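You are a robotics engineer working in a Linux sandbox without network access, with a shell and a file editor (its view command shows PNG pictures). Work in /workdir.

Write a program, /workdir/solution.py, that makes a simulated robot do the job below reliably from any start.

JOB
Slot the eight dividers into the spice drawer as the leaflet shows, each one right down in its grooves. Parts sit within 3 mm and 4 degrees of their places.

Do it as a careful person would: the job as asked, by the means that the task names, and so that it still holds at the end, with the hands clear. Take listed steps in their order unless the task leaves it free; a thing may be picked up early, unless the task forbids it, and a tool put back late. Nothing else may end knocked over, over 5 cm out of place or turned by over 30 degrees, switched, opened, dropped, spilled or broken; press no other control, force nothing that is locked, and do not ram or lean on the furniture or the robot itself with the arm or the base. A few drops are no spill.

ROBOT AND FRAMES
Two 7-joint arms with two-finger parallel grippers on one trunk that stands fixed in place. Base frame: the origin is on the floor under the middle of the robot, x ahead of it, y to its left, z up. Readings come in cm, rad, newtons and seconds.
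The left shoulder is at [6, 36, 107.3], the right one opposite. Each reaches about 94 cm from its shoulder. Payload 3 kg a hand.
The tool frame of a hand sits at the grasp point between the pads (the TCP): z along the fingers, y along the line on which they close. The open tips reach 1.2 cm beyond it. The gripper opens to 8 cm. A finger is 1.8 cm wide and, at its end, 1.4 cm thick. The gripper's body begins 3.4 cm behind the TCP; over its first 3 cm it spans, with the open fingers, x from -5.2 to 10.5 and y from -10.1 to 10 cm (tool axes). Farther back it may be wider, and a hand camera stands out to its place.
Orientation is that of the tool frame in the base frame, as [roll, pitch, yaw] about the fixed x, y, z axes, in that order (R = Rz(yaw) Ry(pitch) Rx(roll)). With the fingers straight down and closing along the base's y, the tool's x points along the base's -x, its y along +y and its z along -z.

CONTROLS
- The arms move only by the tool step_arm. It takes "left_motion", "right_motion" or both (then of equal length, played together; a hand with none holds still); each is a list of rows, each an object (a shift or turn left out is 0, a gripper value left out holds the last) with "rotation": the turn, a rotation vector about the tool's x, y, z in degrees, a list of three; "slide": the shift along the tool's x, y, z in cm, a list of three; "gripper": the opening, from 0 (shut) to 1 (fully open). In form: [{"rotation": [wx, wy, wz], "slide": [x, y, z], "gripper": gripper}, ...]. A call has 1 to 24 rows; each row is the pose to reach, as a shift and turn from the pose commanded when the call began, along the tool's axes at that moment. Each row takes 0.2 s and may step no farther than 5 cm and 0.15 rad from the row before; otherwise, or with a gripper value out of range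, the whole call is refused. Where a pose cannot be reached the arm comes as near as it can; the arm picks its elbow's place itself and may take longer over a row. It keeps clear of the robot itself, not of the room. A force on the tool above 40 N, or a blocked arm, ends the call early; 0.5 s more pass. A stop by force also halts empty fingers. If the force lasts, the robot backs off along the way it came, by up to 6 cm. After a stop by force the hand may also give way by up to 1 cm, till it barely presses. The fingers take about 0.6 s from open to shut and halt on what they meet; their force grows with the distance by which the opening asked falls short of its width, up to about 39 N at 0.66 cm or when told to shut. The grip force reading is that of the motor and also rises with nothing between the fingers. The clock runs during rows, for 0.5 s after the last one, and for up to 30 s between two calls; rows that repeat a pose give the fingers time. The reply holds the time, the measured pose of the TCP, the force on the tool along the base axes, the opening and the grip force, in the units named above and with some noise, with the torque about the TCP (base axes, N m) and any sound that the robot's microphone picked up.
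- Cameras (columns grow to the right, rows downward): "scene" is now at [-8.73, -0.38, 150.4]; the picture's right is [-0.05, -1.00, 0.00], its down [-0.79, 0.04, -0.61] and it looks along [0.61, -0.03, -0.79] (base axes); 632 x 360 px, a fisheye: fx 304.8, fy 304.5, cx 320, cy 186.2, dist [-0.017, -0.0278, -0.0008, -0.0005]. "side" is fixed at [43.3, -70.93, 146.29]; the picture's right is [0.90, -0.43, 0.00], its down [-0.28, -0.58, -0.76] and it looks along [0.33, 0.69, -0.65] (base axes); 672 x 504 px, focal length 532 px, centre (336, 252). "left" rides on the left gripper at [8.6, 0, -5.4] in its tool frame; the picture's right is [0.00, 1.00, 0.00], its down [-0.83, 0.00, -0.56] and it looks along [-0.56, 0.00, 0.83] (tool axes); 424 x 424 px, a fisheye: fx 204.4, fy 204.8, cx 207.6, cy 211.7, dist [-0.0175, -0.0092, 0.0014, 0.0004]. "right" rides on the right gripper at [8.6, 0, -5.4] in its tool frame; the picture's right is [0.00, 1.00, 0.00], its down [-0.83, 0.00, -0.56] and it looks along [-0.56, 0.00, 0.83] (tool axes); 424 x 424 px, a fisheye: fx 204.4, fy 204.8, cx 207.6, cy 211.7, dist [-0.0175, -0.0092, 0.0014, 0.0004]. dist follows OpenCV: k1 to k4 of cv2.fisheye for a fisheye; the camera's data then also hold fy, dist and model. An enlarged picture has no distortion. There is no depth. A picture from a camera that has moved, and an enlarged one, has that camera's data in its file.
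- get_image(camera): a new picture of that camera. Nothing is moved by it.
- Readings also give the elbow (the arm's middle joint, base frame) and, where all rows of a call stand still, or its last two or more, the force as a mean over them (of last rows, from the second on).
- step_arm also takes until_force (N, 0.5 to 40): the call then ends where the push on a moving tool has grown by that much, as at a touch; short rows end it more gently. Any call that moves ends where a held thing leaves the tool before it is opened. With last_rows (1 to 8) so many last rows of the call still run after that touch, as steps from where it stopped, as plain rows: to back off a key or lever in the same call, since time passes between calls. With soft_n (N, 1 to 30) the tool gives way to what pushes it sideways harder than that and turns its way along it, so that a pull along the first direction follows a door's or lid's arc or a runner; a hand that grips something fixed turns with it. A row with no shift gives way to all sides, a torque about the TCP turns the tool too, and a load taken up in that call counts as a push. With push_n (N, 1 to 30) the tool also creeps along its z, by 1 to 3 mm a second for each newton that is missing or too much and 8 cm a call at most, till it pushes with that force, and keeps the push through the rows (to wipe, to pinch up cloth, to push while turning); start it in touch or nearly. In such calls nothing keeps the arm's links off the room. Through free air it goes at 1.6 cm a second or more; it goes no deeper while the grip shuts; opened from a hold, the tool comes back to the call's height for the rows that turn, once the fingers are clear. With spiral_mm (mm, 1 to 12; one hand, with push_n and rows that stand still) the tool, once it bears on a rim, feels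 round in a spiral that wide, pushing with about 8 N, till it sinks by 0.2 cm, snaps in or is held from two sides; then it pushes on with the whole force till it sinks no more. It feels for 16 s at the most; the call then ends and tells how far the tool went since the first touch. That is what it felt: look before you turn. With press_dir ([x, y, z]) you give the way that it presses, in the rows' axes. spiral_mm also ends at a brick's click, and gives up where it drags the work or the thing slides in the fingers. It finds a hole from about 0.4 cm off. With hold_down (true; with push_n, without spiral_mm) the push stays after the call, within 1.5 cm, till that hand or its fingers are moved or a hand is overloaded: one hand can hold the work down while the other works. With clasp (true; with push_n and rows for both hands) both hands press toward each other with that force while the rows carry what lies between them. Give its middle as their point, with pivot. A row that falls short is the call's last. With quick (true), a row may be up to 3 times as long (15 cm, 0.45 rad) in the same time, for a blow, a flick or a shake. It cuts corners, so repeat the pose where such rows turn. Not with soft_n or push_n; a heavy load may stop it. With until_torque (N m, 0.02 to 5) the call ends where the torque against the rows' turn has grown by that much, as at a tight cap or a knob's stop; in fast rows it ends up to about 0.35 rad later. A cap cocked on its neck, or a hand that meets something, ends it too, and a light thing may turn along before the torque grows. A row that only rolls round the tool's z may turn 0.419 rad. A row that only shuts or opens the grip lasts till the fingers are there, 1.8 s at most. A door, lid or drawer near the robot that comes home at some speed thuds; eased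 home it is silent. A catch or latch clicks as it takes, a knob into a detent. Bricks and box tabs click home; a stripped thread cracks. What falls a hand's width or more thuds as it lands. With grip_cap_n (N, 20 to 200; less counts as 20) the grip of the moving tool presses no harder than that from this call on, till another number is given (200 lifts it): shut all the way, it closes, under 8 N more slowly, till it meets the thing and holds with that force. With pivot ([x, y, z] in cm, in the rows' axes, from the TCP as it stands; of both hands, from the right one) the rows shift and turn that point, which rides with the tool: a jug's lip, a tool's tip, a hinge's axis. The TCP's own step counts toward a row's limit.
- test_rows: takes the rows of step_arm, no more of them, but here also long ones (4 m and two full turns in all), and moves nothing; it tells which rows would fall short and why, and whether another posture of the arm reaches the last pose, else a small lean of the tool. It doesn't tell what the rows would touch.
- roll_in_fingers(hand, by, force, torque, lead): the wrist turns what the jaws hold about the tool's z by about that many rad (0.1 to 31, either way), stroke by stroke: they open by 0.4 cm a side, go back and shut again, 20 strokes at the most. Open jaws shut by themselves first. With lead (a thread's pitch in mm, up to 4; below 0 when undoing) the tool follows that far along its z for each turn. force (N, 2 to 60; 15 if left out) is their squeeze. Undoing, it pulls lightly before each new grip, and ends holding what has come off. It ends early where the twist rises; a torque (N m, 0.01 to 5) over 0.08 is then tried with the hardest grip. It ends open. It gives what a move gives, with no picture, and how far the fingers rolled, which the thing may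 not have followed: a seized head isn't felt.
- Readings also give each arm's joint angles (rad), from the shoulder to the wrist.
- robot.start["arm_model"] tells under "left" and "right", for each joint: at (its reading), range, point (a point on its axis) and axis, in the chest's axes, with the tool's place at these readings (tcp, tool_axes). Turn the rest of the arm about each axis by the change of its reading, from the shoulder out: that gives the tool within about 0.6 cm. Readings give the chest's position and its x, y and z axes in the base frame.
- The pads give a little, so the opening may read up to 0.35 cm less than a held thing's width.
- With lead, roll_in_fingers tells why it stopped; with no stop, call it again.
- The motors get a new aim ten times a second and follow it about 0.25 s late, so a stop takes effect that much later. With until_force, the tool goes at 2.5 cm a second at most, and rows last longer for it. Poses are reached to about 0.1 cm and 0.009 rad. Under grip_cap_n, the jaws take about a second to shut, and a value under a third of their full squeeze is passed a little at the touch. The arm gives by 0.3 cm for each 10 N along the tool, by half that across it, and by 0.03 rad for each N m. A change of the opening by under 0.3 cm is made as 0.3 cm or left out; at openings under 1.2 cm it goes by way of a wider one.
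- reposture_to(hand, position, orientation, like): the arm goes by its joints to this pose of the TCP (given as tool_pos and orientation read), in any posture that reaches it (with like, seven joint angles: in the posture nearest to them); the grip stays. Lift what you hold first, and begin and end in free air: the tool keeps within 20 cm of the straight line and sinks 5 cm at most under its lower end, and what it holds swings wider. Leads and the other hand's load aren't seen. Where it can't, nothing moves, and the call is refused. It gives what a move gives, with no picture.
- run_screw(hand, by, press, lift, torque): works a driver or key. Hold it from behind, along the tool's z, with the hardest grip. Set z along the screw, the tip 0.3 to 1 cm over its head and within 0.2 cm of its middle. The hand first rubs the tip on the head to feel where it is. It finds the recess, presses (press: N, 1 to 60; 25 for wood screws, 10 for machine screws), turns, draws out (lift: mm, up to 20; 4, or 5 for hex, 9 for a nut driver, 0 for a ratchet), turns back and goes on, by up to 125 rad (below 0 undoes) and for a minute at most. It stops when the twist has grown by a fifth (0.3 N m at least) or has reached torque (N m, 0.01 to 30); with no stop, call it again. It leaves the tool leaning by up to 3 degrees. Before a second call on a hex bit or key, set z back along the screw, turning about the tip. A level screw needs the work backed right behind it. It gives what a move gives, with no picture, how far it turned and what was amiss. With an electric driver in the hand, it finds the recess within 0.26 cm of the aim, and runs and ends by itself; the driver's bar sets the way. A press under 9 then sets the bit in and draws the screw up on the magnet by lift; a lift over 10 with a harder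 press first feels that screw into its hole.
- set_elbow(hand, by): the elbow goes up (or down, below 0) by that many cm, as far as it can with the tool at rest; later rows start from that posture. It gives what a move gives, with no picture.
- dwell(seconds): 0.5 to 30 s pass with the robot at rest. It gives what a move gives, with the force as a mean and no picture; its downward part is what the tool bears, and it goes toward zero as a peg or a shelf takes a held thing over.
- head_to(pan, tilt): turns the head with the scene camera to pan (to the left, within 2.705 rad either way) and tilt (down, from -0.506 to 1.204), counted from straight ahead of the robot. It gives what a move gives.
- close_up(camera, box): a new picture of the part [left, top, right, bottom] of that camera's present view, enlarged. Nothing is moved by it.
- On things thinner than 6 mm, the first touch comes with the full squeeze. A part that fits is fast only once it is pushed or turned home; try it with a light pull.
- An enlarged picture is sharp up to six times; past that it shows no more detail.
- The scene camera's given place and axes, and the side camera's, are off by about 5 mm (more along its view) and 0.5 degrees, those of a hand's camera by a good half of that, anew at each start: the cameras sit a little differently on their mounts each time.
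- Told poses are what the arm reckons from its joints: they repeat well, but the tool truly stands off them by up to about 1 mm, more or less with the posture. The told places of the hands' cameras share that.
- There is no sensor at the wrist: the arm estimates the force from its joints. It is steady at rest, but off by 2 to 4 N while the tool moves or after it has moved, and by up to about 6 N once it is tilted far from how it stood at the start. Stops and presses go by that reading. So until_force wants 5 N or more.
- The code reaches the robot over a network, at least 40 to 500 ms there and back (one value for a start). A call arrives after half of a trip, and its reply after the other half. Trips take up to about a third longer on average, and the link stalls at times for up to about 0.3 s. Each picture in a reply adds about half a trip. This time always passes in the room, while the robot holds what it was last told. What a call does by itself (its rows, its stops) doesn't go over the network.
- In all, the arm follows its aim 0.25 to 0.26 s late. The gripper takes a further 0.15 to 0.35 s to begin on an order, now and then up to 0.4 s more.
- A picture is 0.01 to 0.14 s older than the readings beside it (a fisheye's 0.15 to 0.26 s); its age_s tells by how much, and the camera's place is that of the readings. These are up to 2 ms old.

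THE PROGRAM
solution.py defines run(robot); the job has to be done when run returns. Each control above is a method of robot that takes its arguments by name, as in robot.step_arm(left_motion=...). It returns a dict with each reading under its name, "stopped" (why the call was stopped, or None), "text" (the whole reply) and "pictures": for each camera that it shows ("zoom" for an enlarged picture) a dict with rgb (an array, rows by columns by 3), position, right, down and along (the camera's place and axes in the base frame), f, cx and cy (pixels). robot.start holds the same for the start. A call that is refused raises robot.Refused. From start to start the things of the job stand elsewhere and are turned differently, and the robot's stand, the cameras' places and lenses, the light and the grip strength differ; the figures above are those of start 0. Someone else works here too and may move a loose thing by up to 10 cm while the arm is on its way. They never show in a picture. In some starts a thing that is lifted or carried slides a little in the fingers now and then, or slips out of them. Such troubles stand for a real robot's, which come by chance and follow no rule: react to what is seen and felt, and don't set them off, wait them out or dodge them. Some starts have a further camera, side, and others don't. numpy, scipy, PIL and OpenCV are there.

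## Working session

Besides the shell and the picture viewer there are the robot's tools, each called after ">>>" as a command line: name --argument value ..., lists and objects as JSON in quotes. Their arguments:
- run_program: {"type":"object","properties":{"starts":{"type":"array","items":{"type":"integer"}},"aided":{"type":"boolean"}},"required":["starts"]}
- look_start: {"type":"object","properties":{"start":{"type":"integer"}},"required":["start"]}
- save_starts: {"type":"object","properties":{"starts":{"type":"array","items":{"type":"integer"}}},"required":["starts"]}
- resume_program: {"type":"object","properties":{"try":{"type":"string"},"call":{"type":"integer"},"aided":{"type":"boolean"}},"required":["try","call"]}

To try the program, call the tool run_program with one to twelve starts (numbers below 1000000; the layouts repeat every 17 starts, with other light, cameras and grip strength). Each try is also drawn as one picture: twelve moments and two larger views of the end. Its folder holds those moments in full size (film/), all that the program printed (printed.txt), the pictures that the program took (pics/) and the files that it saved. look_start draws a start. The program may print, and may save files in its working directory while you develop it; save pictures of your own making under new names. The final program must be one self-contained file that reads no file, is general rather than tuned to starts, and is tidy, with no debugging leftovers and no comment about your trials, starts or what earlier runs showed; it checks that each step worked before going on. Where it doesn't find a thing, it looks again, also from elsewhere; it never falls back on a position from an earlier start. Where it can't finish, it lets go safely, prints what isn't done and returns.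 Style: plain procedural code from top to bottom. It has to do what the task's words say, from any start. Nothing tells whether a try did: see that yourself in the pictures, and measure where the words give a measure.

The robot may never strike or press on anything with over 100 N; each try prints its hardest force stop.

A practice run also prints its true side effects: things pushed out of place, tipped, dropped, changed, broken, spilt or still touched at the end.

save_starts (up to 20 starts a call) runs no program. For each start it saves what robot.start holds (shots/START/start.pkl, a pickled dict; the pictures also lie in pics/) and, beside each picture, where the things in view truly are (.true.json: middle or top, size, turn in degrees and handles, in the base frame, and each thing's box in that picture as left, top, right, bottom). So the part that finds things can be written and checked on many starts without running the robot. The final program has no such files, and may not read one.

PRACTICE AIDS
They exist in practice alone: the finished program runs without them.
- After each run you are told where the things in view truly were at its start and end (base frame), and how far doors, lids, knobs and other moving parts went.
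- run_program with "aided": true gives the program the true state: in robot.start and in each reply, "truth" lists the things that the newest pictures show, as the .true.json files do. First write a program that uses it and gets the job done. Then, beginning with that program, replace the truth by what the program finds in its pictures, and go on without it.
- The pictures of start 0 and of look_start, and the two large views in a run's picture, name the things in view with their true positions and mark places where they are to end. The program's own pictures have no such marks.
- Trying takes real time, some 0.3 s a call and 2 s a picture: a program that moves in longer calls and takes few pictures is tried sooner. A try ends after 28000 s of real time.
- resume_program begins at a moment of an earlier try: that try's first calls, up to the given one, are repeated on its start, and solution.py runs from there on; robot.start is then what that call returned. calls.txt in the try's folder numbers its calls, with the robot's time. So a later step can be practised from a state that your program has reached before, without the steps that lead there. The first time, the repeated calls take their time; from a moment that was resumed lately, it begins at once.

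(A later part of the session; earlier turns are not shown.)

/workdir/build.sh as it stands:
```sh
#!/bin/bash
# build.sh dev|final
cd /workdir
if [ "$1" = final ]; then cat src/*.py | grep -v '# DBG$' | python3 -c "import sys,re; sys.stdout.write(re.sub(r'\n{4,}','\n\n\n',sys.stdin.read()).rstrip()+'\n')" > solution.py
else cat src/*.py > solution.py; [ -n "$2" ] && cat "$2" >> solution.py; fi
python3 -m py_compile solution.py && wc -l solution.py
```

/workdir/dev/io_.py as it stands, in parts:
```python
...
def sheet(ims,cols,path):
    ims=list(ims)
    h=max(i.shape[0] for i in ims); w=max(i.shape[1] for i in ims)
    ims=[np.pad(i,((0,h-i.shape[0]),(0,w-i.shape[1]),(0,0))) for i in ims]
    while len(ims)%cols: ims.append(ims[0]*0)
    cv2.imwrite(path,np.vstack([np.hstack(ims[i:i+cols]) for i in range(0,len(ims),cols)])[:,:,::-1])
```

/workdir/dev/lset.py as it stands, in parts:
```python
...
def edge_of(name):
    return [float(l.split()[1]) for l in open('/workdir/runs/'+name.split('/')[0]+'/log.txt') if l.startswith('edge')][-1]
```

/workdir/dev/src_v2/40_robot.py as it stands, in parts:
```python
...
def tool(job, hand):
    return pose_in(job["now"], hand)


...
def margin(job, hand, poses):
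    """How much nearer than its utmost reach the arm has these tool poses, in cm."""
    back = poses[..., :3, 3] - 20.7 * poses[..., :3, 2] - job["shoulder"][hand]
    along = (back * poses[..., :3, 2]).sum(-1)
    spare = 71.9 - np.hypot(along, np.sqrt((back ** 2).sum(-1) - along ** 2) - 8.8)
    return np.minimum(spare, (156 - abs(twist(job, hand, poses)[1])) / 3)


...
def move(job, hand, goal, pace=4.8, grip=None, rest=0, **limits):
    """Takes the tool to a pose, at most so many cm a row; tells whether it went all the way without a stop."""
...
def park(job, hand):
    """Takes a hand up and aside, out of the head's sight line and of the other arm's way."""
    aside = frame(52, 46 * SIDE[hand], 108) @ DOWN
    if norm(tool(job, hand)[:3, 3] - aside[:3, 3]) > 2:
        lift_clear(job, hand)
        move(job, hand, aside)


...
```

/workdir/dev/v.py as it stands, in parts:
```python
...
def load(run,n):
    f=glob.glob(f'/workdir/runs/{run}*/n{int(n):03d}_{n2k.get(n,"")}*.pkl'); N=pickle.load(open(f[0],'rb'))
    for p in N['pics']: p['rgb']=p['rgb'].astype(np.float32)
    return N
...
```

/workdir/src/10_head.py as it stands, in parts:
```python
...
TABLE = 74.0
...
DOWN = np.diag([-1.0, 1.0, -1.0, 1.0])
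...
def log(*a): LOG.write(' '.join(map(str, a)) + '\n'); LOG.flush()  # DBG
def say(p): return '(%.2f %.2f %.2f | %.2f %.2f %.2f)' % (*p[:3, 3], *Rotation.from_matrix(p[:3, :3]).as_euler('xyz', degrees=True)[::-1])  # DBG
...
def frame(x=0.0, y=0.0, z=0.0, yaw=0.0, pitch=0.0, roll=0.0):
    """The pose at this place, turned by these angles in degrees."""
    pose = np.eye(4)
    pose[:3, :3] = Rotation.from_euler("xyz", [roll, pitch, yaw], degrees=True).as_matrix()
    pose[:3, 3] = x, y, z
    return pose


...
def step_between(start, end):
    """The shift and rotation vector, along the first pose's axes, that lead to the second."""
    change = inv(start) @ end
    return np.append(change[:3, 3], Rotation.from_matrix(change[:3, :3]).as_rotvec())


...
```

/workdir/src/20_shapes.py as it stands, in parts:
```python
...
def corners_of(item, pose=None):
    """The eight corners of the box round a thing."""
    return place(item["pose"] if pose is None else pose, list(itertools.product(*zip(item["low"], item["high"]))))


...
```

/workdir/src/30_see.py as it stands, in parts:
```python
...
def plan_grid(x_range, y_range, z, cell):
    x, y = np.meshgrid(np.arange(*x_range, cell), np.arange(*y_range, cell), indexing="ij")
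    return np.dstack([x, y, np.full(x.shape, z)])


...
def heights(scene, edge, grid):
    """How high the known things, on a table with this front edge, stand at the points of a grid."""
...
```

```bash
cd /workdir; awk '/=====.*short/{f=1} f' runs/019_start11/log.txt | grep -v "flips\|tried\|locate" | cut -c1-230 | sed -n 8,75p; grep -n "fall\|short of\|cannot\|reach" runs/019_start11/calls.txt | head
```

```text
  grip left 2.79 25.5 [-0.7, -2.6, 1.3] None
  move left (50.37 4.21 79.88 | -86.52 -0.15 0.07) err [ 0.02  0.35 -0.02 -0.05 -0.04 -0.84] [7.6, -0.1, 0.5] [-0.14, 0.24, 0.13] 2.79 25.9 None 
  grip left 4.8 0.1 [2.1, -1.0, 0.7] None
  move left (50.72 4.25 87.90 | -86.03 -0.17 0.09) err [-0.12 -0.33  0.06  0.   -0.1   0.8 ] [-0.2, -1.3, -0.7] [0.0, 0.01, -0.11] 4.8 0.1 None 
  move left (63.50 2.23 94.00 | 0.00 0.00 0.00) err [-0.03  0.02 -0.01 -0.16 -0.2  -0.06] [-0.4, -1.7, -0.7] [0.13, -0.07, -0.1] 4.8 0.1 None 
spot (63.55 2.19 74.00 | -86.09 0.00 0.00) [7.3] 405 now [7.3]
  move left (75.62 43.19 87.06 | -167.64 -0.01 -0.20) err [ -4.78   8.67  -1.72  -0.07  -0.42 -67.83] [0.1, -2.3, 0.1] [0.11, -0.09, -0.05] 2.79 0.0 None 
  move left (75.62 43.19 87.06 | -167.64 -0.01 -0.20) err [0.01 0.01 0.04 0.31 0.32 0.07] [-0.4, -2.2, 0.4] [0.13, -0.11, 0.03] 2.79 0.0 None 
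part short 0.9 [ 0.06  0.08  0.01  0.2  -0.08 -0.08]
  move left (77.07 36.26 84.95 | -167.68 -0.06 0.04) err [-0.03 -0.07 -0.02 -0.3  -0.09  0.01] [-0.2, -0.2, 0.4] [-0.22, -0.1, 0.07] 2.79 0.0 None 
  move left (77.06 36.28 81.78 | -167.67 -0.07 0.18) err [ 0.03 -0.02 -0.01 -0.04 -0.07  0.02] [0.3, -1.6, 0.0] [0.2, 0.02, -0.09] 2.2 0.0 None 
  move left (77.05 36.27 78.98 | -167.67 -0.07 0.18) err [-0.01  0.03  0.03 -0.04 -0.07  0.02] [0.1, -2.1, 1.8] [0.14, 0.01, 0.14] 2.2 0.0 None 
  grip left 0.59 26.1 [-0.3, -1.6, 1.6] None
  move left (77.05 36.27 87.91 | -167.62 0.00 -0.21) err [-0.06  0.04  0.01  0.   -0.2   0.  ] [-1.0, -1.4, 0.3] [0.15, -0.06, -0.17] 0.59 26.4 None 
  grip left 0.0 20.6 [-0.1, -1.3, 0.5] None
DROPPED at (74.73 21.82 87.92 | -170.72 -0.11 -0.21)
TROUBLE injected drop
  grip left 1.21 0.0 [0.1, -1.0, 0.7] None
  move left (74.74 21.80 92.92 | -170.72 -0.11 -0.21) err [ 0.04  0.03  0.04 -0.    0.    0.  ] [0.6, -1.3, -0.1] [0.12, 0.0, -0.05] 1.21 0.0 None 
Trying again: injected drop.
  move left (72.25 15.33 96.00 | 70.56 0.00 0.00) err [-3.7100e+00 -6.0000e-02  1.5700e+00  9.0000e-02 -6.8000e-01  2.2401e+02] [0.2, -1.3, 0.2] [0.11, 0.05, -0.07] 2.79 0.1 None 
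  move left (72.25 15.33 96.00 | 70.56 0.00 0.00) err [-0.15 -0.09  0.05 -0.16 -0.01  9.09] [0.7, -1.6, 0.2] [0.07, 0.14, 0.06] 2.79 0.1 None 
  move left (72.25 15.33 96.00 | 70.56 0.00 0.00) err [ 0.02  0.05  0.1  -0.16 -0.    0.09] [1.2, -1.9, 0.9] [0.17, 0.03, -0.05] 2.79 0.0 None 
  move left (70.05 23.22 96.00 | -39.44 0.00 0.00) err [-0.03 -0.01 -0.04  0.04 -0.2   0.32] [2.1, -1.3, -0.5] [0.0, 0.16, 0.0] 2.79 0.1 None 
  move left (77.77 22.67 96.00 | -149.44 0.00 0.00) err [-0.   -0.06  0.01  0.16 -0.2  -0.66] [0.9, -1.3, -0.8] [0.11, 0.12, -0.06] 2.79 0.2 None 
loose short 0.79 (75.27 22.15 76.28 | -177.25 0.46 -25.83) [([75.3, 22.0, 76.3], 2.0, 26)]
pick_up_way 15 15 [(np.float64(12.4), 'left', '(-2.60 0.00 -0.90 | 180.00 0.00 180.00)', '(0.00 0.00 0.00 | 0.00 0.00 0.00)')]
  move left (77.98 18.52 89.00 | -177.25 0.46 -25.83) err [-0.03 -0.44 -0.15 -3.29  0.08 -2.46] [0.4, -1.2, 0.3] [0.22, -0.02, 0.11] 2.79 0.0 None 
  move left (77.98 18.52 84.04 | -177.25 0.46 -25.83) err [ 0.01 -2.24 -3.79 -2.29  0.24 -2.55] [-1.3, -4.2, 0.1] [0.48, -0.28, -0.13] 2.79 0.1 None 
TROUBLE the left hand did not get where it was sent
Trying again: the left hand did not get where it was sent.
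  move left (74.60 16.81 96.00 | 48.43 0.00 0.00) err [ -2.12  -0.63   4.17 -27.77   7.4  212.47] [-0.1, -1.9, -1.0] [0.14, -0.05, -0.01] 2.79 0.1 None 
  move left (74.60 16.81 96.00 | 48.43 0.00 0.00) err [-0.08  0.04  0.18 -0.59 -1.04 13.96] [0.4, -1.4, 0.3] [0.06, -0.03, -0.09] 2.79 0.0 None 
  move left (74.60 16.81 96.00 | 48.43 0.00 0.00) err [-0.04 -0.03  0.06 -0.36  0.2  -0.34] [1.0, -2.6, 1.1] [0.16, 0.09, -0.02] 2.79 0.1 None 
  move left (75.53 24.95 96.00 | -61.57 0.00 0.00) err [-0.02  0.02 -0.04  0.16  0.2   0.39] [-0.5, -2.1, 0.5] [0.14, -0.07, -0.11] 2.79 0.1 None 
  move left (77.70 22.27 96.00 | -171.57 0.00 0.00) err [ 0.01  0.   -0.01 -0.66  0.5   0.01] [-1.2, -1.0, 0.4] [-0.02, -0.18, -0.04] 2.79 0.0 None 
loose short 0.78 (75.25 22.16 76.31 | -177.32 -0.57 -25.75) [([75.3, 22.0, 76.3], 2.0, 26)]
pick_up_way 15 15 [(np.float64(12.6), 'left', '(-2.60 0.00 -0.90 | 180.00 0.00 180.00)', '(0.00 0.00 0.00 | 0.00 0.00 0.00)')]
  move left (78.10 18.55 89.00 | -177.32 -0.57 -25.75) err [-0.05 -0.8  -0.56 -5.49 -0.24 -1.23] [-1.5, -2.3, 0.5] [0.32, -0.24, -0.09] 2.79 0.1 None 
TROUBLE the left hand did not get where it was sent
Trying again: the left hand did not get where it was sent.
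  move left (74.43 16.11 96.00 | 72.31 0.00 0.00) err [ -2.35  -1.53   3.7  -32.14   3.99 260.23] [-0.6, -1.7, 1.3] [0.12, -0.29, -0.1] 2.79 0.0 None 
  move left (74.43 16.11 96.00 | 72.31 0.00 0.00) err [-0.53 -0.27  0.76 -2.28 -3.77 53.38] [1.2, -1.7, 0.3] [0.08, 0.02, 0.01] 2.79 0.0 None 
  move left (74.43 16.11 96.00 | 72.31 0.00 0.00) err [ 0.07  0.03 -0.02 -0.56 -0.5   0.04] [1.4, -2.5, 1.8] [0.13, 0.11, -0.02] 2.79 0.1 None 
  move left (71.99 23.93 96.00 | -37.69 0.00 0.00) err [-0.07  0.02  0.05  0.16 -0.   -0.33] [1.2, -2.4, 1.4] [0.24, 0.05, 0.01] 2.79 0.1 None 
  move left (77.99 23.91 96.00 | -147.69 0.00 0.00) err [-0.03 -0.04 -0.02  0.04  0.2   0.59] [0.5, -2.4, 0.2] [0.28, 0.11, -0.07] 2.79 0.0 None 
loose short 0.72 (75.32 22.14 76.27 | -177.20 -0.99 -25.51) [([75.3, 22.0, 76.3], 2.0, 26)]
pick_up_way 15 15 [(np.float64(12.0), 'left', '(-2.60 0.00 -0.90 | 180.00 0.00 180.00)', '(0.00 0.00 0.00 | 0.00 0.00 0.00)')]
  move left (78.23 18.57 89.00 | -177.20 -0.99 -25.51) err [-0.   -1.07 -0.47 -6.28  0.04 -6.91] [-1.1, -5.0, -0.8] [0.62, -0.22, -0.04] 2.79 0.1 None 
TROUBLE the left hand did not get where it was sent
Trying again: the left hand did not get where it was sent.
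  move left (70.79 16.99 96.00 | 42.20 0.00 0.00) err [ -3.58  -1.76   3.14 -22.77   7.14 193.72] [1.4, -1.9, -0.6] [0.15, 0.13, -0.11] 2.79 0.0 None 
  move left (70.79 16.99 96.00 | 42.20 0.00 0.00) err [-0.12  0.01  0.01 -1.06 -0.02  3.69] [-0.5, -2.6, 0.6] [0.17, -0.1, -0.17] 2.79 0.0 None 
  move left (70.79 16.99 96.00 | 42.20 0.00 0.00) err [-0.01  0.01  0.03  0.76  0.3   0.49] [0.9, -1.2, 1.1] [0.16, 0.02, -0.14] 2.79 0.0 None 
  move left (72.60 24.98 96.00 | -67.80 0.00 0.00) err [ 0.01 -0.04  0.    0.36  0.4  -0.68] [0.3, -3.6, 0.7] [0.29, -0.11, 0.11] 2.79 0.0 None 
  move left (77.44 20.97 96.00 | -177.80 0.00 0.00) err [-0.01 -0.02 -0.02  0.06  0.3   0.33] [0.7, -0.5, 0.4] [0.13, 0.07, -0.02] 2.79 0.0 None 
loose short 0.73 (75.29 22.16 76.37 | -177.59 -1.23 -25.44) [([75.3, 22.0, 76.3], 2.0, 26)]
pick_up_way 14 14 [(np.float64(11.6), 'left', '(-2.60 0.00 -0.90 | 180.00 0.00 180.00)', '(0.00 0.00 0.00 | 0.00 0.00 0.00)')]
  move left (78.21 18.59 89.00 | -177.59 -1.23 -25.44) err [-0.15 -0.74 -0.72 -6.14  1.15  0.28] [-2.1, -2.9, 0.9] [0.2, -0.34, -0.11] 2.79 0.0 None 
TROUBLE the left hand did not get where it was sent
Trying again: the left hand did not get where it was sent.
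  move left (72.33 17.71 96.00 | 59.25 0.00 0.00) err [ -2.38  -2.54   3.43 -27.32   6.9  236.9 ] [1.1, -2.2, -2.6] [0.28, 0.02, -0.11] 2.79 0.0 None 
  move left (72.33 17.71 96.00 | 59.25 0.00 0.00) err [-0.26 -0.22  0.51 -2.25 -1.74 28.13] [1.1, -1.8, 0.7] [0.16, -0.06, 0.07] 2.79 0.1 None 
  move left (72.33 17.71 96.00 | 59.25 0.00 0.00) err [ 0.04 -0.07 -0.07  0.76 -0.5   0.45] [0.3, -1.4, -0.7] [0.18, -0.01, 0.0] 2.79 0.1 None 
  move left (71.72 25.88 96.00 | -50.75 0.00 0.00) err [-0.01 -0.01  0.04  0.56 -0.2  -0.12] [0.6, -1.4, 0.7] [0.18, -0.08, -0.13] 2.79 0.0 None 
  move left (77.99 23.93 96.00 | -160.75 0.00 0.00) err [-0.05 -0.05  0.03  0.46  0.2  -0.41] [0.9, -0.6, 1.9] [0.09, -0.04, 0.09] 2.79 0.1 None 
loose short 0.84 (75.29 22.15 76.29 | -177.55 -0.80 -25.53) [([75.3, 22.0, 76.3], 2.0, 26)]
pick_up_way 14 14 [(np.float64(12.2), 'left', '(-2.60 0.00 -0.90 | 180.00 0.00 180.00)', '(0.00 0.00 0.00 | 0.00 0.00 0.00)')]
```

```bash
cd /workdir; head -c 1500 runs/019_start11/calls.txt; cat dev/tw.py; cat dev/t6.py; cat dev/io_.py; cat dev/vs2.py
```

```text
1 2.9 s step_arm
2 5.3 s step_arm
3 6.9 s head_to
4 8.2 s dwell
5 8.6 s get_image
6 9.1 s close_up
7 13.7 s head_to
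8 15.2 s dwell
9 15.5 s get_image
10 16.1 s close_up
11 21.8 s head_to
12 23.1 s dwell
13 23.5 s get_image
14 24.0 s close_up
15 32.2 s step_arm
16 32.5 s get_image
17 36.4 s step_arm
18 36.8 s get_image
19 40.4 s step_arm
20 40.7 s get_image
21 47.3 s step_arm
22 47.8 s get_image
23 50.5 s step_arm
24 55.0 s step_arm
25 55.5 s get_image
26 59.3 s step_arm
27 59.7 s get_image
28 63.3 s step_arm
29 63.6 s get_image
30 70.2 s step_arm
31 70.6 s get_image
32 74.8 s step_arm
33 75.2 s get_image
34 81.1 s step_arm
35 81.6 s get_image
36 83.2 s step_arm
37 85.3 s step_arm
38 87.3 s step_arm
39 94.5 s step_arm
40 96.1 s step_arm
41 98.0 s step_arm
42 102.9 s step_arm
43 103.2 s get_image
44 109.6 s step_arm
45 112.5 s step_arm
46 112.9 s get_image
47 115.2 s step_arm
48 115.6 s get_image
49 117.5 s step_arm
50 119.8 s step_arm
51 120.8 s step_arm
52 121.9 s step_arm
53 122.9 s step_arm
54 124.4 s step_arm
55 126.5 s step_arm
56 131.3 s step_arm
57 131.7 s get_image
58 132.2 s close_up
59 132.8 s close_up
60 135.9 s step_arm
61 137.6 s step_arm
62 138.0 s get_image
63 138.6 s close_up
64 139.1 s close_up
65 141.9 s step_arm
66 143.0 s step_arm
67 144.1 s step_arm
68 146.7 s step_arm
69 147.2 s get_image
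70 147.7 s close_up
71 148.2 s close_up
72 153.2 s step_arm
73 155.4 s step_arm
74 157.6 s step_arm
75 159.7 s step_arm
76 161.5 s step_arm
77 161.8 s get_image
78 166.6from lset import *
import sys, multiprocessing as mp
R={r[0]:r for r in pickle.load(open('/tmp/R.pkl','rb'))}
def mkjob(name,scene):
    k=[i for i,t in enumerate(scene) if t['kind']=='stand']
    return {'drawer':scene[:k[0]],'stands':[scene[k[0]:k[1]],scene[k[1]:]],'held':None,'loose':None,'home':scene[0]['pose'],'edge':edge_of(name),'shoulder':{'left':np.array([6,36,107.3]),'right':np.array([6,-36,107.3])}}
def one(c):
    name,pics,part,scene,t=c; part['pose']=R[name][5]; job=mkjob(name,scene); slot=LEAFLET[len(job['drawer'])-1]; t0=time.time()
    w=pick_up_ways(job,part,slot,scene); dt=time.time()-t0
    s='%s %s %s t%d n=%d %.0fs'%(name,part['kind'],t['centre'],t['tilt'],len(w),dt)
    if w:
        h,g,a=w[0]; s+=' %s x%.1f w%.0f lean %.0f roll %.0f tool %.0f'%(h,g[0,3],width_of(g),np.degrees(np.arcsin(g[0,2])),np.degrees(np.arcsin(a[2,1])),np.degrees(np.arccos(-(part['pose']@g@a)[2,2])))
        if width_of(g)>1: m=meeting(job,h,g,slot); s+=' then x%.1f e%.1f'%(m[1][0,3],m[0])
    else:
        st=standing(job); less=[i for i in st if i['kind']!=part['kind']]
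        s+=' | no drawer %d, no spares %d, neither %d'%tuple(len(pick_up_ways(job,part,slot,x)) for x in (st,job['drawer']+less,less))
    return s
if __name__=='__main__':
    for s in mp.Pool(2).imap(one,list(cases(sys.argv[1:],most=1))): print(s,flush=True)
from h import *
import h
for s in range(17):
    G=groups()
    for g,T in zip(G,true_poses(s)): move_together(g,T)
    job={'drawer':G[0],'stands':G[1:],'held':None,'loose':None,'home':G[0][0]['pose'],'edge':EDGE[s],'shoulder':{'left':np.array([6,36,107.3]),'right':np.array([6,-36,107.3])}}
    t=time.time(); P=drawer_spot(job,LEAFLET)[0]; D=G[0][0]['pose']
    hand,grip,w=wall_grip(job,P)
    line=f"{s:2d} {time.time()-t:.1f}s d=({P[0,3]-D[0,3]:.0f},{P[1,3]-D[1,3]:.0f},{wrapped(yaw_of(P)-yaw_of(D)):.0f}) {hand[0]}({grip[0,3]:.0f},{grip[1,3]:.0f})"
    for slot in LEAFLET:
        parts=[i for i in standing(job) if i['kind']==slot[0]]
        r=[best_ways(job,p,slot,P[None]) for p in parts]
        k=int(np.argmax([x[0][0] for x in r])); e=r[k][0][0]; hand,grip,goal=r[k][1][0]
        line+=f" | {e:.0f} {hand[0]} {abs(grip[0,3]):.1f} {np.degrees(np.arcsin(grip[2,0])):.0f} m{margin(job,hand,P@goal@grip):.0f} w{min(x[0][0] for x in r):.0f}"
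    move_together(G[0],P); B=min(slides(job)[0], key=lambda pose: apart(dict(G[0][0], pose=pose), job["home"]))
    try: wall_grip(job,B); ok='ok'
    except Trouble: ok='NO'
    print(line[:40],'back %.1f'%apart(dict(G[0][0], pose=B), job["home"]),ok,line[40:],flush=True)
import json,glob,pickle,cv2,numpy as np
def load_pic(path):
    c=json.load(open(path[:-4]+'.json'))
    for k in ('position','right','down','along','dist'):
        if k in c: c[k]=np.array(c[k],float)
    c['rgb']=cv2.imread(path)[:,:,::-1].copy()
    return c
def truth(s):
    th={}
    for f in glob.glob(f'/workdir/shots/{s%17}/pics/*.true.json'):
        for t in json.load(open(f))['things']:
            th[(t['name'],tuple(t['centre']))]=t
    return list(th.values())
def sheet(ims,cols,path):
    ims=list(ims)
    h=max(i.shape[0] for i in ims); w=max(i.shape[1] for i in ims)
    ims=[np.pad(i,((0,h-i.shape[0]),(0,w-i.shape[1]),(0,0))) for i in ims]
    while len(ims)%cols: ims.append(ims[0]*0)
    cv2.imwrite(path,np.vstack([np.hstack(ims[i:i+cols]) for i in range(0,len(ims),cols)])[:,:,::-1])
# vs2.py RUN/nNNN ... : enlarged crop of two of the views round the fitted/true loose part
from lset import *
ims=[]
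for a in sys.argv[1:]:
    f=sorted(glob.glob(f'/workdir/runs/{a}*loose.pkl' if '/' in a else f'/workdir/runs/{a}/*loose.pkl'))[-1]
    N=pickle.load(open(f,'rb')); c=centre_of(N['group'][0]); c[2]=TABLE+2
    for p in (N['pics'][0],N['pics'][2]):
        im=cv2.resize(p['rgb'].astype(np.uint8),None,fx=2,fy=2,interpolation=cv2.INTER_CUBIC)
        u,v=(project(p,c)*2).astype(int)
        u,v=np.clip([u,v],200,848-200); im=im[v-200:v+200,u-200:u+200].copy(); cv2.putText(im,f.split('/')[-2]+'/'+f[-14:-10],(4,16),0,0.55,(255,255,0),2); ims.append(im)
sheet(ims,4,'/workdir/view/a.png')
```

```bash
cd /workdir; python3 - <<'E'
L=open('runs/019_start11/log.txt').read().split('\n')
calls=[l.split() for l in open('runs/019_start11/calls.txt')]
steps=[c for c in calls if c[-1]=='step_arm']
n=0
for l in L:
    if l.startswith(('  move','  grip','DROPPED')): n+=1
    if '77.98 18.52' in l or '77.77 22.67' in l: print(steps[n-1],l[:100])
print(n,len(steps))
E
cat > /tmp/tail.py <<'E'
def run(robot):
    job = {"robot": robot, "now": robot.dwell(seconds=0.5), "held": None, "shoulder": {'left':np.array([6,36,107.3]),'right':np.array([6,-36,107.3])}}
    J = lambda: print(say(tool(job,'left')@DOWN), job['now']['left_joint angles'], job['now']['left_elbow'])
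    J()
    def row(goal):
        s = step_between(tool(job,'left'), goal); return {"slide": s[:3].tolist(), "rotation": np.degrees(s[3:]).tolist()}
    G = [frame(77.98,18.52,z,-177.25,0.46,-25.83)@DOWN for z in (89,84)]
    G.append(G[1]@frame(z=7))
    print([margin(job,'left',g) for g in G])
    r = robot.test_rows(left_motion=[row(g) for g in G]); print(r)
    r = robot.test_rows(left_motion=[row(tool(job,'left')@frame(z=-3))]); print(r)
    for g in G[:2]:
        move(job,'left',g); J(); print(job['now']['text'])
    rpy = Rotation.from_matrix(G[1][:3,:3]).as_euler('xyz').tolist()
    try:
        job['now'] = robot.reposture_to(hand='left', position=G[1][:3,3].tolist(), orientation=rpy); J(); print(job['now']['text'])
    except robot.Refused as e: print('refused', e)
    move(job,'left',G[2]@frame(z=-2)); J()
E
./build.sh dev /tmp/tail.py
```

```text
['347', '736.7', 's', 'step_arm']   move left (77.77 22.67 96.00 | -149.44 0.00 0.00) err [-0.   -0.06  0.01  0.16 -0.2  -0.66] [0.9, 
['349', '748.7', 's', 'step_arm']   move left (77.98 18.52 89.00 | -177.25 0.46 -25.83) err [-0.03 -0.44 -0.15 -3.29  0.08 -2.46] [0.4
['350', '749.8', 's', 'step_arm']   move left (77.98 18.52 84.04 | -177.25 0.46 -25.83) err [ 0.01 -2.24 -3.79 -2.29  0.24 -2.55] [-1.
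302 302
1475 solution.py
```

>>> resume_program --try "019_start11" --call 348

```text
start 11: the program ran to its end; ended at 746 s after 7 calls; force stops 0; side effects: none; picture: runs/020_start11/film.png
truly, at the start (base frame, cm): spice drawer middle [74.5, -1.4, 77.4], turned -96.0 degrees; long divider middle [76.1, 40.5, 77.4], turned 12.0 degrees; long divider middle [78.0, 31.7, 77.4], turned 12.0 degrees; cross divider middle [69.4, -34.3, 77.4], turned 25.0 degrees; cross divider middle [71.3, -38.4, 77.4], turned 25.0 degrees; cross divider middle [73.2, -42.5, 77.4], turned 25.0 degrees; cross divider middle [75.2, -46.5, 77.4], turned 25.0 degrees; short divider middle [77.0, 36.1, 77.4], turned 12.0 degrees; short divider middle [79.0, 27.3, 77.4], turned 12.0 degrees; strip stand middle [72.3, -40.4, 75.2], turned -65.0 degrees
truly, at the end (base frame, cm): spice drawer middle [61.6, 2.0, 77.4], turned -86.0 degrees; long divider middle [59.7, 1.9, 77.3], turned 94.0 degrees; long divider middle [67.3, 2.4, 77.3], turned 94.0 degrees; cross divider middle [64.3, -9.1, 77.3], turned -176.0 degrees; cross divider middle [63.5, 2.1, 77.3], turned -176.0 degrees; cross divider middle [63.1, 7.7, 77.3], turned 4.0 degrees; cross divider middle [62.7, 13.3, 77.3], turned 4.0 degrees; short divider middle [75.3, 22.0, 76.3], turned 2.0 degrees; short divider middle [79.0, 27.4, 77.4], turned 12.0 degrees; strip stand middle [77.5, 34.0, 75.2], turned -78.0 degrees; strip stand middle [72.3, -40.4, 75.2], turned -65.0 degrees; glue tub middle [113.8, 45.0, 79.7], turned -90.0 degrees
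m and 0.052 rad; another posture of the arm reaches the last pose)', 'pictures': {}}
{'stopped': None, 'text': 'every row is in reach', 'every row is in reach': '', 'pictures': {}}
(77.96 18.90 89.43 | -175.82 1.20 -23.87) [2.854, -1.536, -1.531, 1.072, -1.862, 1.918, -2.34] [38.59, 37.1, 108.71]
time: 742.2
left_tool_pos: [77.96, 18.9, 89.43]
left_orientation: [-2.725, -0.021, 0.073]
left_force: [0.4, -2.7, -0.2]
left_moment: [0.39, -0.05, -0.05]
left_gripper_width: 2.79
left_finger_force: 0.0
left_joint angles: [2.854, -1.536, -1.531, 1.072, -1.862, 1.918, -2.34]
left_elbow: [38.59, 37.1, 108.71]
left hand out of reach, approached as far as the arm can: row 10 (row 10: joint 1 at its end (1 is at the shoulder); short by 0.4 cm and 0.035 rad)
right_tool_pos: [52.07, -46.02, 107.89]
right_orientation: [3.142, 0.005, 3.141]
right_force: [1.5, -0.6, 1.0]
right_moment: [0.08, 0.12, -0.02]
right_gripper_width: 2.79
right_finger_force: 0.0
right_joint angles: [-0.035, -0.239, -0.171, 2.313, -0.045, 1.061, -0.18]
right_elbow: [6.39, -37.41, 139.91]
left joints allow a turn about the tool's z of: [1.222, -4.363]
chest position: [0.0, -0.01, 107.29]
chest axes: [[1.0, 0.0, 0.0], [0.0, 1.0, 0.0001], [0.0, -0.0001, 1.0]]
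head pan, tilt: [0.0, 0.62]
(77.97 18.94 88.48 | -175.82 1.09 -24.33) [2.859, -1.545, -1.545, 1.065, -1.864, 1.909, -2.339] [38.6, 36.9, 108.4]
time: 743.5
left_tool_pos: [77.97, 18.94, 88.48]
left_orientation: [-2.717, -0.019, 0.073]
left_force: [-2.8, -3.0, 0.1]
left_moment: [0.32, -0.36, -0.16]
left_gripper_width: 2.79
left_finger_force: 0.0
left_joint angles: [2.859, -1.545, -1.545, 1.065, -1.864, 1.909, -2.339]
left_elbow: [38.6, 36.9, 108.4]
left hand out of reach, approached as far as the arm can: row 1 (row 1: joint 1 at its end (1 is at the shoulder); short by 1.7 cm and 0.017 rad)
right_tool_pos: [52.06, -46.03, 107.89]
right_orientation: [3.142, 0.005, 3.141]
right_force: [1.1, 0.9, 1.2]
right_moment: [-0.05, 0.09, -0.08]
right_gripper_width: 2.79
right_finger_force: 0.1
right_joint angles: [-0.035, -0.239, -0.171, 2.313, -0.045, 1.061, -0.18]
right_elbow: [6.39, -37.41, 139.91]
left joints allow a turn about the tool's z of: [1.222, -4.363]
chest position: [0.0, -0.01, 107.29]
chest axes: [[1.0, -0.0001, 0.0], [0.0001, 1.0, 0.0001], [0.0, -0.0001, 1.0]]
head pan, tilt: [0.0, 0.62]
refused it found no way there; nothing moved
(77.89 20.76 79.41 | -177.31 0.52 -25.99) [2.85, -1.55, -1.777, 1.065, -1.77, 1.726, -2.33] [38.6, 37.41, 106.32]
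```

```bash
cd /workdir; head -c 1500 runs/020_start11/printed.txt; python3 - <<'E'
import pickle,numpy as np
s=pickle.load(open('shots/0/start.pkl','rb'))
print(s['arm_model'])
for k in range(17):
    s=pickle.load(open(f'shots/{k}/start.pkl','rb')); print(s['left_joint angles'],s['right_joint angles'],s['left_tool_pos'])
E
```

```text
(77.75 22.72 95.98 | -149.12 0.00 -0.09) [2.574, -1.171, -1.827, 1.295, -1.114, 1.452, -1.955] [35.5, 45.41, 117.7]
[np.float64(3.592853442909515), np.float64(3.5328455366779536), np.float64(4.02887990511482)]
{'stopped': None, 'text': 'left hand would fall short: row 1, 2 (row 1: joint 1 at its end (1 is at the shoulder); short by 0.7 cm and 0.052 rad; another posture of the arm reaches the last pose)', 'left hand would fall short': 'row 1, 2 (row 1: joint 1 at its end (1 is at the shoulder); short by 0.7 cm and 0.052 rad; another posture of the arm reaches the last pose)', 'pictures': {}}
{'stopped': None, 'text': 'every row is in reach', 'every row is in reach': '', 'pictures': {}}
(77.96 18.90 89.43 | -175.82 1.20 -23.87) [2.854, -1.536, -1.531, 1.072, -1.862, 1.918, -2.34] [38.59, 37.1, 108.71]
time: 742.2
left_tool_pos: [77.96, 18.9, 89.43]
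left_orientation: [-2.725, -0.021, 0.073]
left_force: [0.4, -2.7, -0.2]
left_moment: [0.39, -0.05, -0.05]
left_gripper_width: 2.79
left_finger_force: 0.0
left_joint angles: [2.854, -1.536, -1.531, 1.072, -1.862, 1.918, -2.34]
left_elbow: [38.59, 37.1, 108.71]
left hand out of reach, approached as far as the arm can: row 10 (row 10: joint 1 at its end (1 is at the shoulder); short by 0.4 cm and 0.035 rad)
right_tool_pos: [52.07, -46.02, 107.89]
right_orientation: [3.142, 0.005, 3.141]
right_force: [1.5, -0.6, 1.0]
right_moment: [0.08, 0.12, -0.02]
right_gripper_width: 2.79
right_finger_force: 0.0
right_joint angles: [-0.035, -0.239, -{'left': {'at': [0.09634, 0.1693, 0.10542, 1.96786, -0.02112, 1.00566, 0.21136], 'range': [[-2.86234, 2.86234], [-1.72788, 1.72788], [-2.86234, 2.86234], [0.10472, 3.03687], [-2.86234, 2.86234], [-0.57596, 3.12414], [-3.64774, 2.07694]], 'point': [[6.0, 36.0, 0.0], [6.0, 36.0, 0.0], [11.3, 35.49, 31.15], [19.26, 33.85, 29.77], [55.33, 26.28, 16.16], [55.33, 26.28, 16.16], [63.93, 24.44, 5.46]], 'axis': [[0.0, 0.0, -1.0], [0.0961, 0.9954, 0.0], [-0.1677, 0.0162, -0.9857], [0.1988, 0.9799, -0.0177], [-0.8257, 0.1772, 0.5356], [0.2099, 0.9777, 0.0001], [0.0, -0.0001, 1.0]], 'slides': [False, False, False, False, False, False, False], 'tcp': [63.93, 24.44, -4.54], 'tool_axes': [[-1.0, 0.0002, 0.0], [0.0002, 1.0, 0.0001], [0.0, 0.0001, -1.0]]}, 'right': {'at': [0.196, -0.16738, 0.09529, 2.1958, 0.01798, 1.11265, 0.28257], 'range': [[-2.86234, 2.86234], [-1.72788, 1.72788], [-2.86234, 2.86234], [0.10472, 3.03687], [-2.86234, 2.86234], [-0.57596, 3.12414], [-3.64774, 2.07694]], 'point': [[6.0, -36.0, 0.0], [6.0, -36.0, 0.0], [0.83, -37.03, 31.16], [8.62, -34.68, 32.53], [45.16, -23.93, 22.94], [45.16, -23.93, 22.94], [53.61, -21.48, 12.23]], 'axis':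 [[0.0, 0.0, 1.0], [-0.1948, 0.9808, 0.0], [-0.1635, -0.0325, 0.986], [-0.286, 0.9581, -0.0159], [0.8613, 0.2498, -0.4424], [-0.2783, 0.9605, 0.0003], [-0.0002, 0.0002, -1.0]], 'slides': [False, False, False, False, False, False, False], 'tcp': [53.61, -21.48, 2.23], 'tool_axes': [[-1.0, 0.0006, 0.0002], [0.0006, 1.0, 0.0002], [-0.0002, 0.0002, -1.0]]}}
[0.096, 0.169, 0.105, 1.967, -0.021, 1.005, 0.211] [0.195, -0.168, 0.096, 2.196, 0.017, 1.112, 0.283] [63.95, 24.44, 102.75]
[0.113, 0.065, 0.084, 2.075, -0.007, 1.002, 0.202] [0.258, -0.031, 0.073, 2.318, 0.003, 0.855, 0.33] [60.76, 25.1, 103.9]
[-0.009, -0.182, 0.075, 2.409, 0.017, 0.915, 0.054] [0.283, 0.283, 0.093, 1.868, -0.031, 0.993, 0.389] [52.56, 32.82, 102.24]
[-0.819, -0.337, 0.005, 2.541, 0.002, 0.937, -0.815] [0.187, 0.119, 0.094, 1.89, -0.012, 1.134, 0.283] [34.84, 66.49, 103.05]
[0.213, 0.024, 0.089, 2.035, -0.002, 1.084, 0.305] [0.154, 0.25, 0.082, 1.885, -0.024, 1.011, 0.246] [59.07, 19.49, 107.24]
[0.042, -0.061, 0.012, 2.133, -0.002, 1.072, 0.051] [0.129, -0.257, 0.131, 2.304, 0.038, 1.093, 0.237] [58.62, 33.2, 107.4]
[0.279, -0.01, 0.082, 2.227, 0.002, 0.927, 0.36] [0.129, -0.293, 0.136, 2.424, 0.047, 1.009, 0.234] [54.97, 17.47, 101.82]
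[0.084, -0.223, 0.093, 2.368, 0.024, 0.995, 0.161] [0.192, -0.367, 0.136, 2.37, 0.054, 1.134, 0.295] [51.85, 27.68, 105.29]
[0.066, 0.103, 0.079, 2.136, -0.01, 0.902, 0.152] [0.377, 0.005, 0.072, 2.206, 0.0, 0.93, 0.45] [60.94, 28.08, 99.85]
[0.03, 0.016, -0.003, 2.255, 0.0, 0.871, 0.024] [0.213, 0.127, 0.079, 1.939, -0.012, 1.075, 0.295] [58.21, 34.6, 99.63]
[0.168, -0.031, 0.079, 2.103, 0.003, 1.07, 0.246] [-0.749, -0.328, 0.007, 2.548, 0.002, 0.922, -0.744] [58.07, 22.84, 107.23]
[0.367, -0.147, 0.089, 2.218, 0.014, 1.068, 0.449] [0.138, -0.082, 0.091, 2.258, 0.009, 0.965, 0.222] [50.88, 13.86, 107.83]
[0.094, 0.005, -0.009, 2.227, 0.0, 0.909, 0.086] [-0.658, -0.342, 0.007, 2.536, 0.002, 0.948, -0.654] [58.39, 31.47, 101.08]
[0.093, -0.021, 0.127, 2.037, 0.003, 1.126, 0.218] [0.318, -0.171, 0.099, 2.248, 0.019, 1.063, 0.407] [59.21, 23.99, 109.26]
[0.082, -0.035, 0.007, 2.086, 0.0, 1.091, 0.089] [0.115, -0.037, 0.086, 2.182, 0.003, 0.998, 0.199] [59.61, 31.23, 108.03]
[0.119, 0.122, 0.082, 2.023, -0.012, 0.998, 0.206] [0.101, -0.131, 0.084, 2.135, 0.012, 1.136, 0.18] [62.46, 24.72, 103.09]
[-0.796, -0.356, 0.002, 2.519, 0.0, 0.979, -0.794] [0.148, -0.082, 0.089, 2.36, 0.009, 0.864, 0.23] [35.4, 65.96, 104.55]
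```

```bash
cd /workdir; cat > /tmp/tail.py <<'E'
def run(robot):
    job = {"robot": robot, "now": robot.dwell(seconds=0.5), "held": None, "shoulder": {'left':np.array([6,36,107.3]),'right':np.array([6,-36,107.3])}}
    J = lambda: print(job['now']['time'], say(tool(job,'left')@DOWN), job['now']['left_joint angles'], job['now']['left_elbow'])
    J()
    park(job,'left'); J()
    try:
        job['now'] = robot.reposture_to(hand='left', position=job['now']['left_tool_pos'], orientation=job['now']['left_orientation'], like=[0.096, 0.169, 0.105, 1.967, -0.021, 1.005, 0.211]); J(); print(job['now']['stopped'])
    except robot.Refused as e: print('refused', e)
    G = [frame(77.98,18.52,z,-177.25,0.46,-25.83)@DOWN for z in (89,84)]
    for g in G[:2]:
        move(job,'left',g); J()
    park(job,'left'); J()
    for x,y,z,yaw in ((50,0,88,-86),(75,40,88,-170),(60,-10,90,60),(75,40,88,10),(55,20,96,-170),(55,20,96,70),(75,20,96,-170)):
        move(job,'left',frame(x,y,z,yaw)@DOWN); J()
E
./build.sh dev /tmp/tail.py
```

```text
1471 solution.py
```

>>> resume_program --try "019_start11" --call 348

```text
start 11: the program ran to its end; ended at 825 s after 23 calls; force stops 0; side effects: none; picture: runs/021_start11/film.png
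truly, at the start (base frame, cm): spice drawer middle [74.5, -1.4, 77.4], turned -96.0 degrees; long divider middle [76.1, 40.5, 77.4], turned 12.0 degrees; long divider middle [78.0, 31.7, 77.4], turned 12.0 degrees; cross divider middle [69.4, -34.3, 77.4], turned 25.0 degrees; cross divider middle [71.3, -38.4, 77.4], turned 25.0 degrees; cross divider middle [73.2, -42.5, 77.4], turned 25.0 degrees; cross divider middle [75.2, -46.5, 77.4], turned 25.0 degrees; short divider middle [77.0, 36.1, 77.4], turned 12.0 degrees; short divider middle [79.0, 27.3, 77.4], turned 12.0 degrees; strip stand middle [72.3, -40.4, 75.2], turned -65.0 degrees
truly, at the end (base frame, cm): spice drawer middle [61.6, 2.0, 77.4], turned -86.0 degrees; long divider middle [59.7, 1.9, 77.3], turned 94.0 degrees; long divider middle [67.3, 2.4, 77.3], turned 94.0 degrees; cross divider middle [64.3, -9.1, 77.3], turned -176.0 degrees; cross divider middle [63.5, 2.1, 77.3], turned -176.0 degrees; cross divider middle [63.1, 7.7, 77.3], turned 4.0 degrees; cross divider middle [62.7, 13.3, 77.3], turned 4.0 degrees; short divider middle [75.3, 22.0, 76.3], turned 2.0 degrees; short divider middle [79.0, 27.4, 77.4], turned 12.0 degrees; strip stand middle [77.5, 34.0, 75.2], turned -78.0 degrees; strip stand middle [72.3, -40.4, 75.2], turned -65.0 degrees
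738.6 (77.73 22.69 95.97 | -149.06 0.00 -0.09) [2.574, -1.171, -1.827, 1.295, -1.114, 1.452, -1.955] [35.49, 45.41, 117.7]
745.8 (51.98 45.99 108.03 | -0.02 0.29 -0.26) [1.119, -0.679, -1.154, 2.262, -0.637, 1.269, 0.286] [5.2, 54.79, 133.99]
748.7 (51.97 45.98 108.08 | 0.03 0.40 -0.21) [-0.019, -0.236, -0.185, 2.302, -0.045, 1.08, -0.176] [6.49, 37.5, 139.89]
None
758.0 (78.09 18.49 89.03 | -177.42 0.52 -25.99) [0.253, 0.951, 0.148, 1.075, -0.557, 1.342, -2.553] [35.2, 27.21, 119.01]
759.4 (77.93 18.55 83.97 | -177.31 0.52 -25.99) [0.253, 1.019, 0.14, 1.084, -0.569, 1.274, -2.522] [35.89, 27.11, 116.9]
769.9 (52.06 46.02 107.90 | -0.38 0.00 -0.26) [-0.051, -0.236, -0.157, 2.307, -0.035, 1.066, -0.194] [6.51, 37.3, 139.89]
774.2 (50.07 0.06 87.88 | -85.69 0.40 -0.03) [0.436, 0.356, 0.25, 2.147, -0.148, 0.66, -0.707] [21.91, 26.4, 134.11]
778.4 (75.16 39.93 87.83 | -170.09 -0.23 0.32) [-0.307, 0.686, 0.298, 1.609, -0.236, 0.885, -2.892] [31.6, 41.63, 126.72]
788.9 (59.94 -10.04 90.11 | 59.91 0.29 -0.02) [0.935, 0.698, -0.288, 1.52, 0.23, 0.956, 1.623] [23.5, 16.19, 126.41]
793.1 (75.05 40.01 88.14 | 10.00 -0.11 0.03) [0.161, 0.67, -0.258, 1.62, 0.208, 0.876, -0.002] [31.9, 33.9, 127.11]
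801.5 (55.05 19.97 96.04 | -169.63 -0.23 0.09) [0.038, 0.061, 0.278, 2.306, -0.021, 0.778, -2.63] [15.78, 33.4, 138.39]
813.2 (54.96 19.96 95.97 | 70.22 0.17 0.21) [0.175, 0.058, 0.141, 2.309, -0.005, 0.778, 1.545] [15.6, 33.1, 138.41]
824.8 (74.94 19.95 95.95 | -169.80 0.00 0.09) [-0.192, 0.672, 0.545, 1.487, -0.37, 1.086, -2.534] [31.5, 36.6, 127.68]
```

```bash
cd /workdir/dev; cat lset.py; cat > plan.py <<'E'
# top view of the last state of loose parts
from lset import *
def topview(scene,edge,extra=(),title=''):
    grid=plan_grid((40,105),(-60,60),TABLE,0.2); ch=heights(scene,edge,grid)
    im=np.clip((ch-TABLE)*25+70,0,255).astype(np.uint8); im=cv2.cvtColor(im,cv2.COLOR_GRAY2RGB)
    px=lambda p:(np.stack([(p[...,1]+60)/0.2,(p[...,0]-40)/0.2],-1)).astype(np.int32)
    for item,pose,col in extra:
        cv2.polylines(im,[cv2.convexHull(px(corners_of(item,pose)))],True,col,1)
    for y in (36,-36): cv2.circle(im,tuple(px(np.array([6.,y])).tolist()),int(78/.2),(0,120,255),1)
    im=im[::-1,::-1].copy(); cv2.putText(im,title,(4,16),0,0.55,(255,255,0),1); return im
if __name__=='__main__':
    ims=[]
    for a in sys.argv[1:]:
        f=sorted(glob.glob(f'/workdir/runs/{a}*closer.pkl' if a.endswith('c') else f'/workdir/runs/{a}*loose.pkl' if '/' in a else f'/workdir/runs/{a}/*loose.pkl'))[-1]
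        N=pickle.load(open(f,'rb')); p=N['group'][0]
        ims.append(topview(N['scene'],edge_of(f.split('/')[-2]+'/x'),[(p,p['pose'],(255,0,0))],f[14:]))
    sheet(ims,2,'/workdir/view/a.png')
E
python3 plan.py 019_start13 019_start14 019_start7 019_start8 018_start3 018_start7 018_start2 019_start5
```

```text
# the set of loose cases with their truth
from h import *
def cases(pats,every=False,most=2):
    fs=sorted(sum([glob.glob(f'/workdir/runs/{a}*loose.pkl' if '/' in a else f'/workdir/runs/{a}*/*loose.pkl') for a in pats],[]))
    last=None; k=0
    for f in fs:
        N=pickle.load(open(f,'rb'))
        for p in N['pics']: p['rgb']=p['rgb'].astype(np.float32)
        part=N['group'][0]; scene=N['scene']
        T=[t for p in N['pics'] for t in p['truth'] or [] if t['name'].startswith(part['kind'])]
        T=[t for t in T if all(norm(place(o['pose'],[0,0,-2.5])-t['centre'])>0.9 for o in scene if o['kind']==part['kind']) and t['centre'][2]>70]
        if not T: continue
        t=T[0]
        k=k+1 if last is not None and norm(np.array(t['centre'])-last)<0.2 else 0
        last=np.array(t['centre'])
        if k<most: yield f.split('/')[-2]+'/'+f[-14:-10],N['pics'],part,scene,t
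def judge(part,t,pose=None):
    pose=part['pose'] if pose is None else pose
    c=place(pose,[0,0,-2.5]); tilt=np.degrees(np.arccos(np.clip(pose[2,2],-1,1))); err=norm(c-t['centre'])
    dy=abs(wrapped(yaw_of(pose)+180-t['yaw']))
    near=err<0.45 and min(abs(tilt-t['tilt']),abs(180-tilt-t['tilt']))<6 and min(dy,180-dy)<6
    return near, near and abs(tilt-t['tilt'])<6 and (dy<6 or part['kind']!='short'), err, tilt
def edge_of(name):
    return [float(l.split()[1]) for l in open('/workdir/runs/'+name.split('/')[0]+'/log.txt') if l.startswith('edge')][-1]
```

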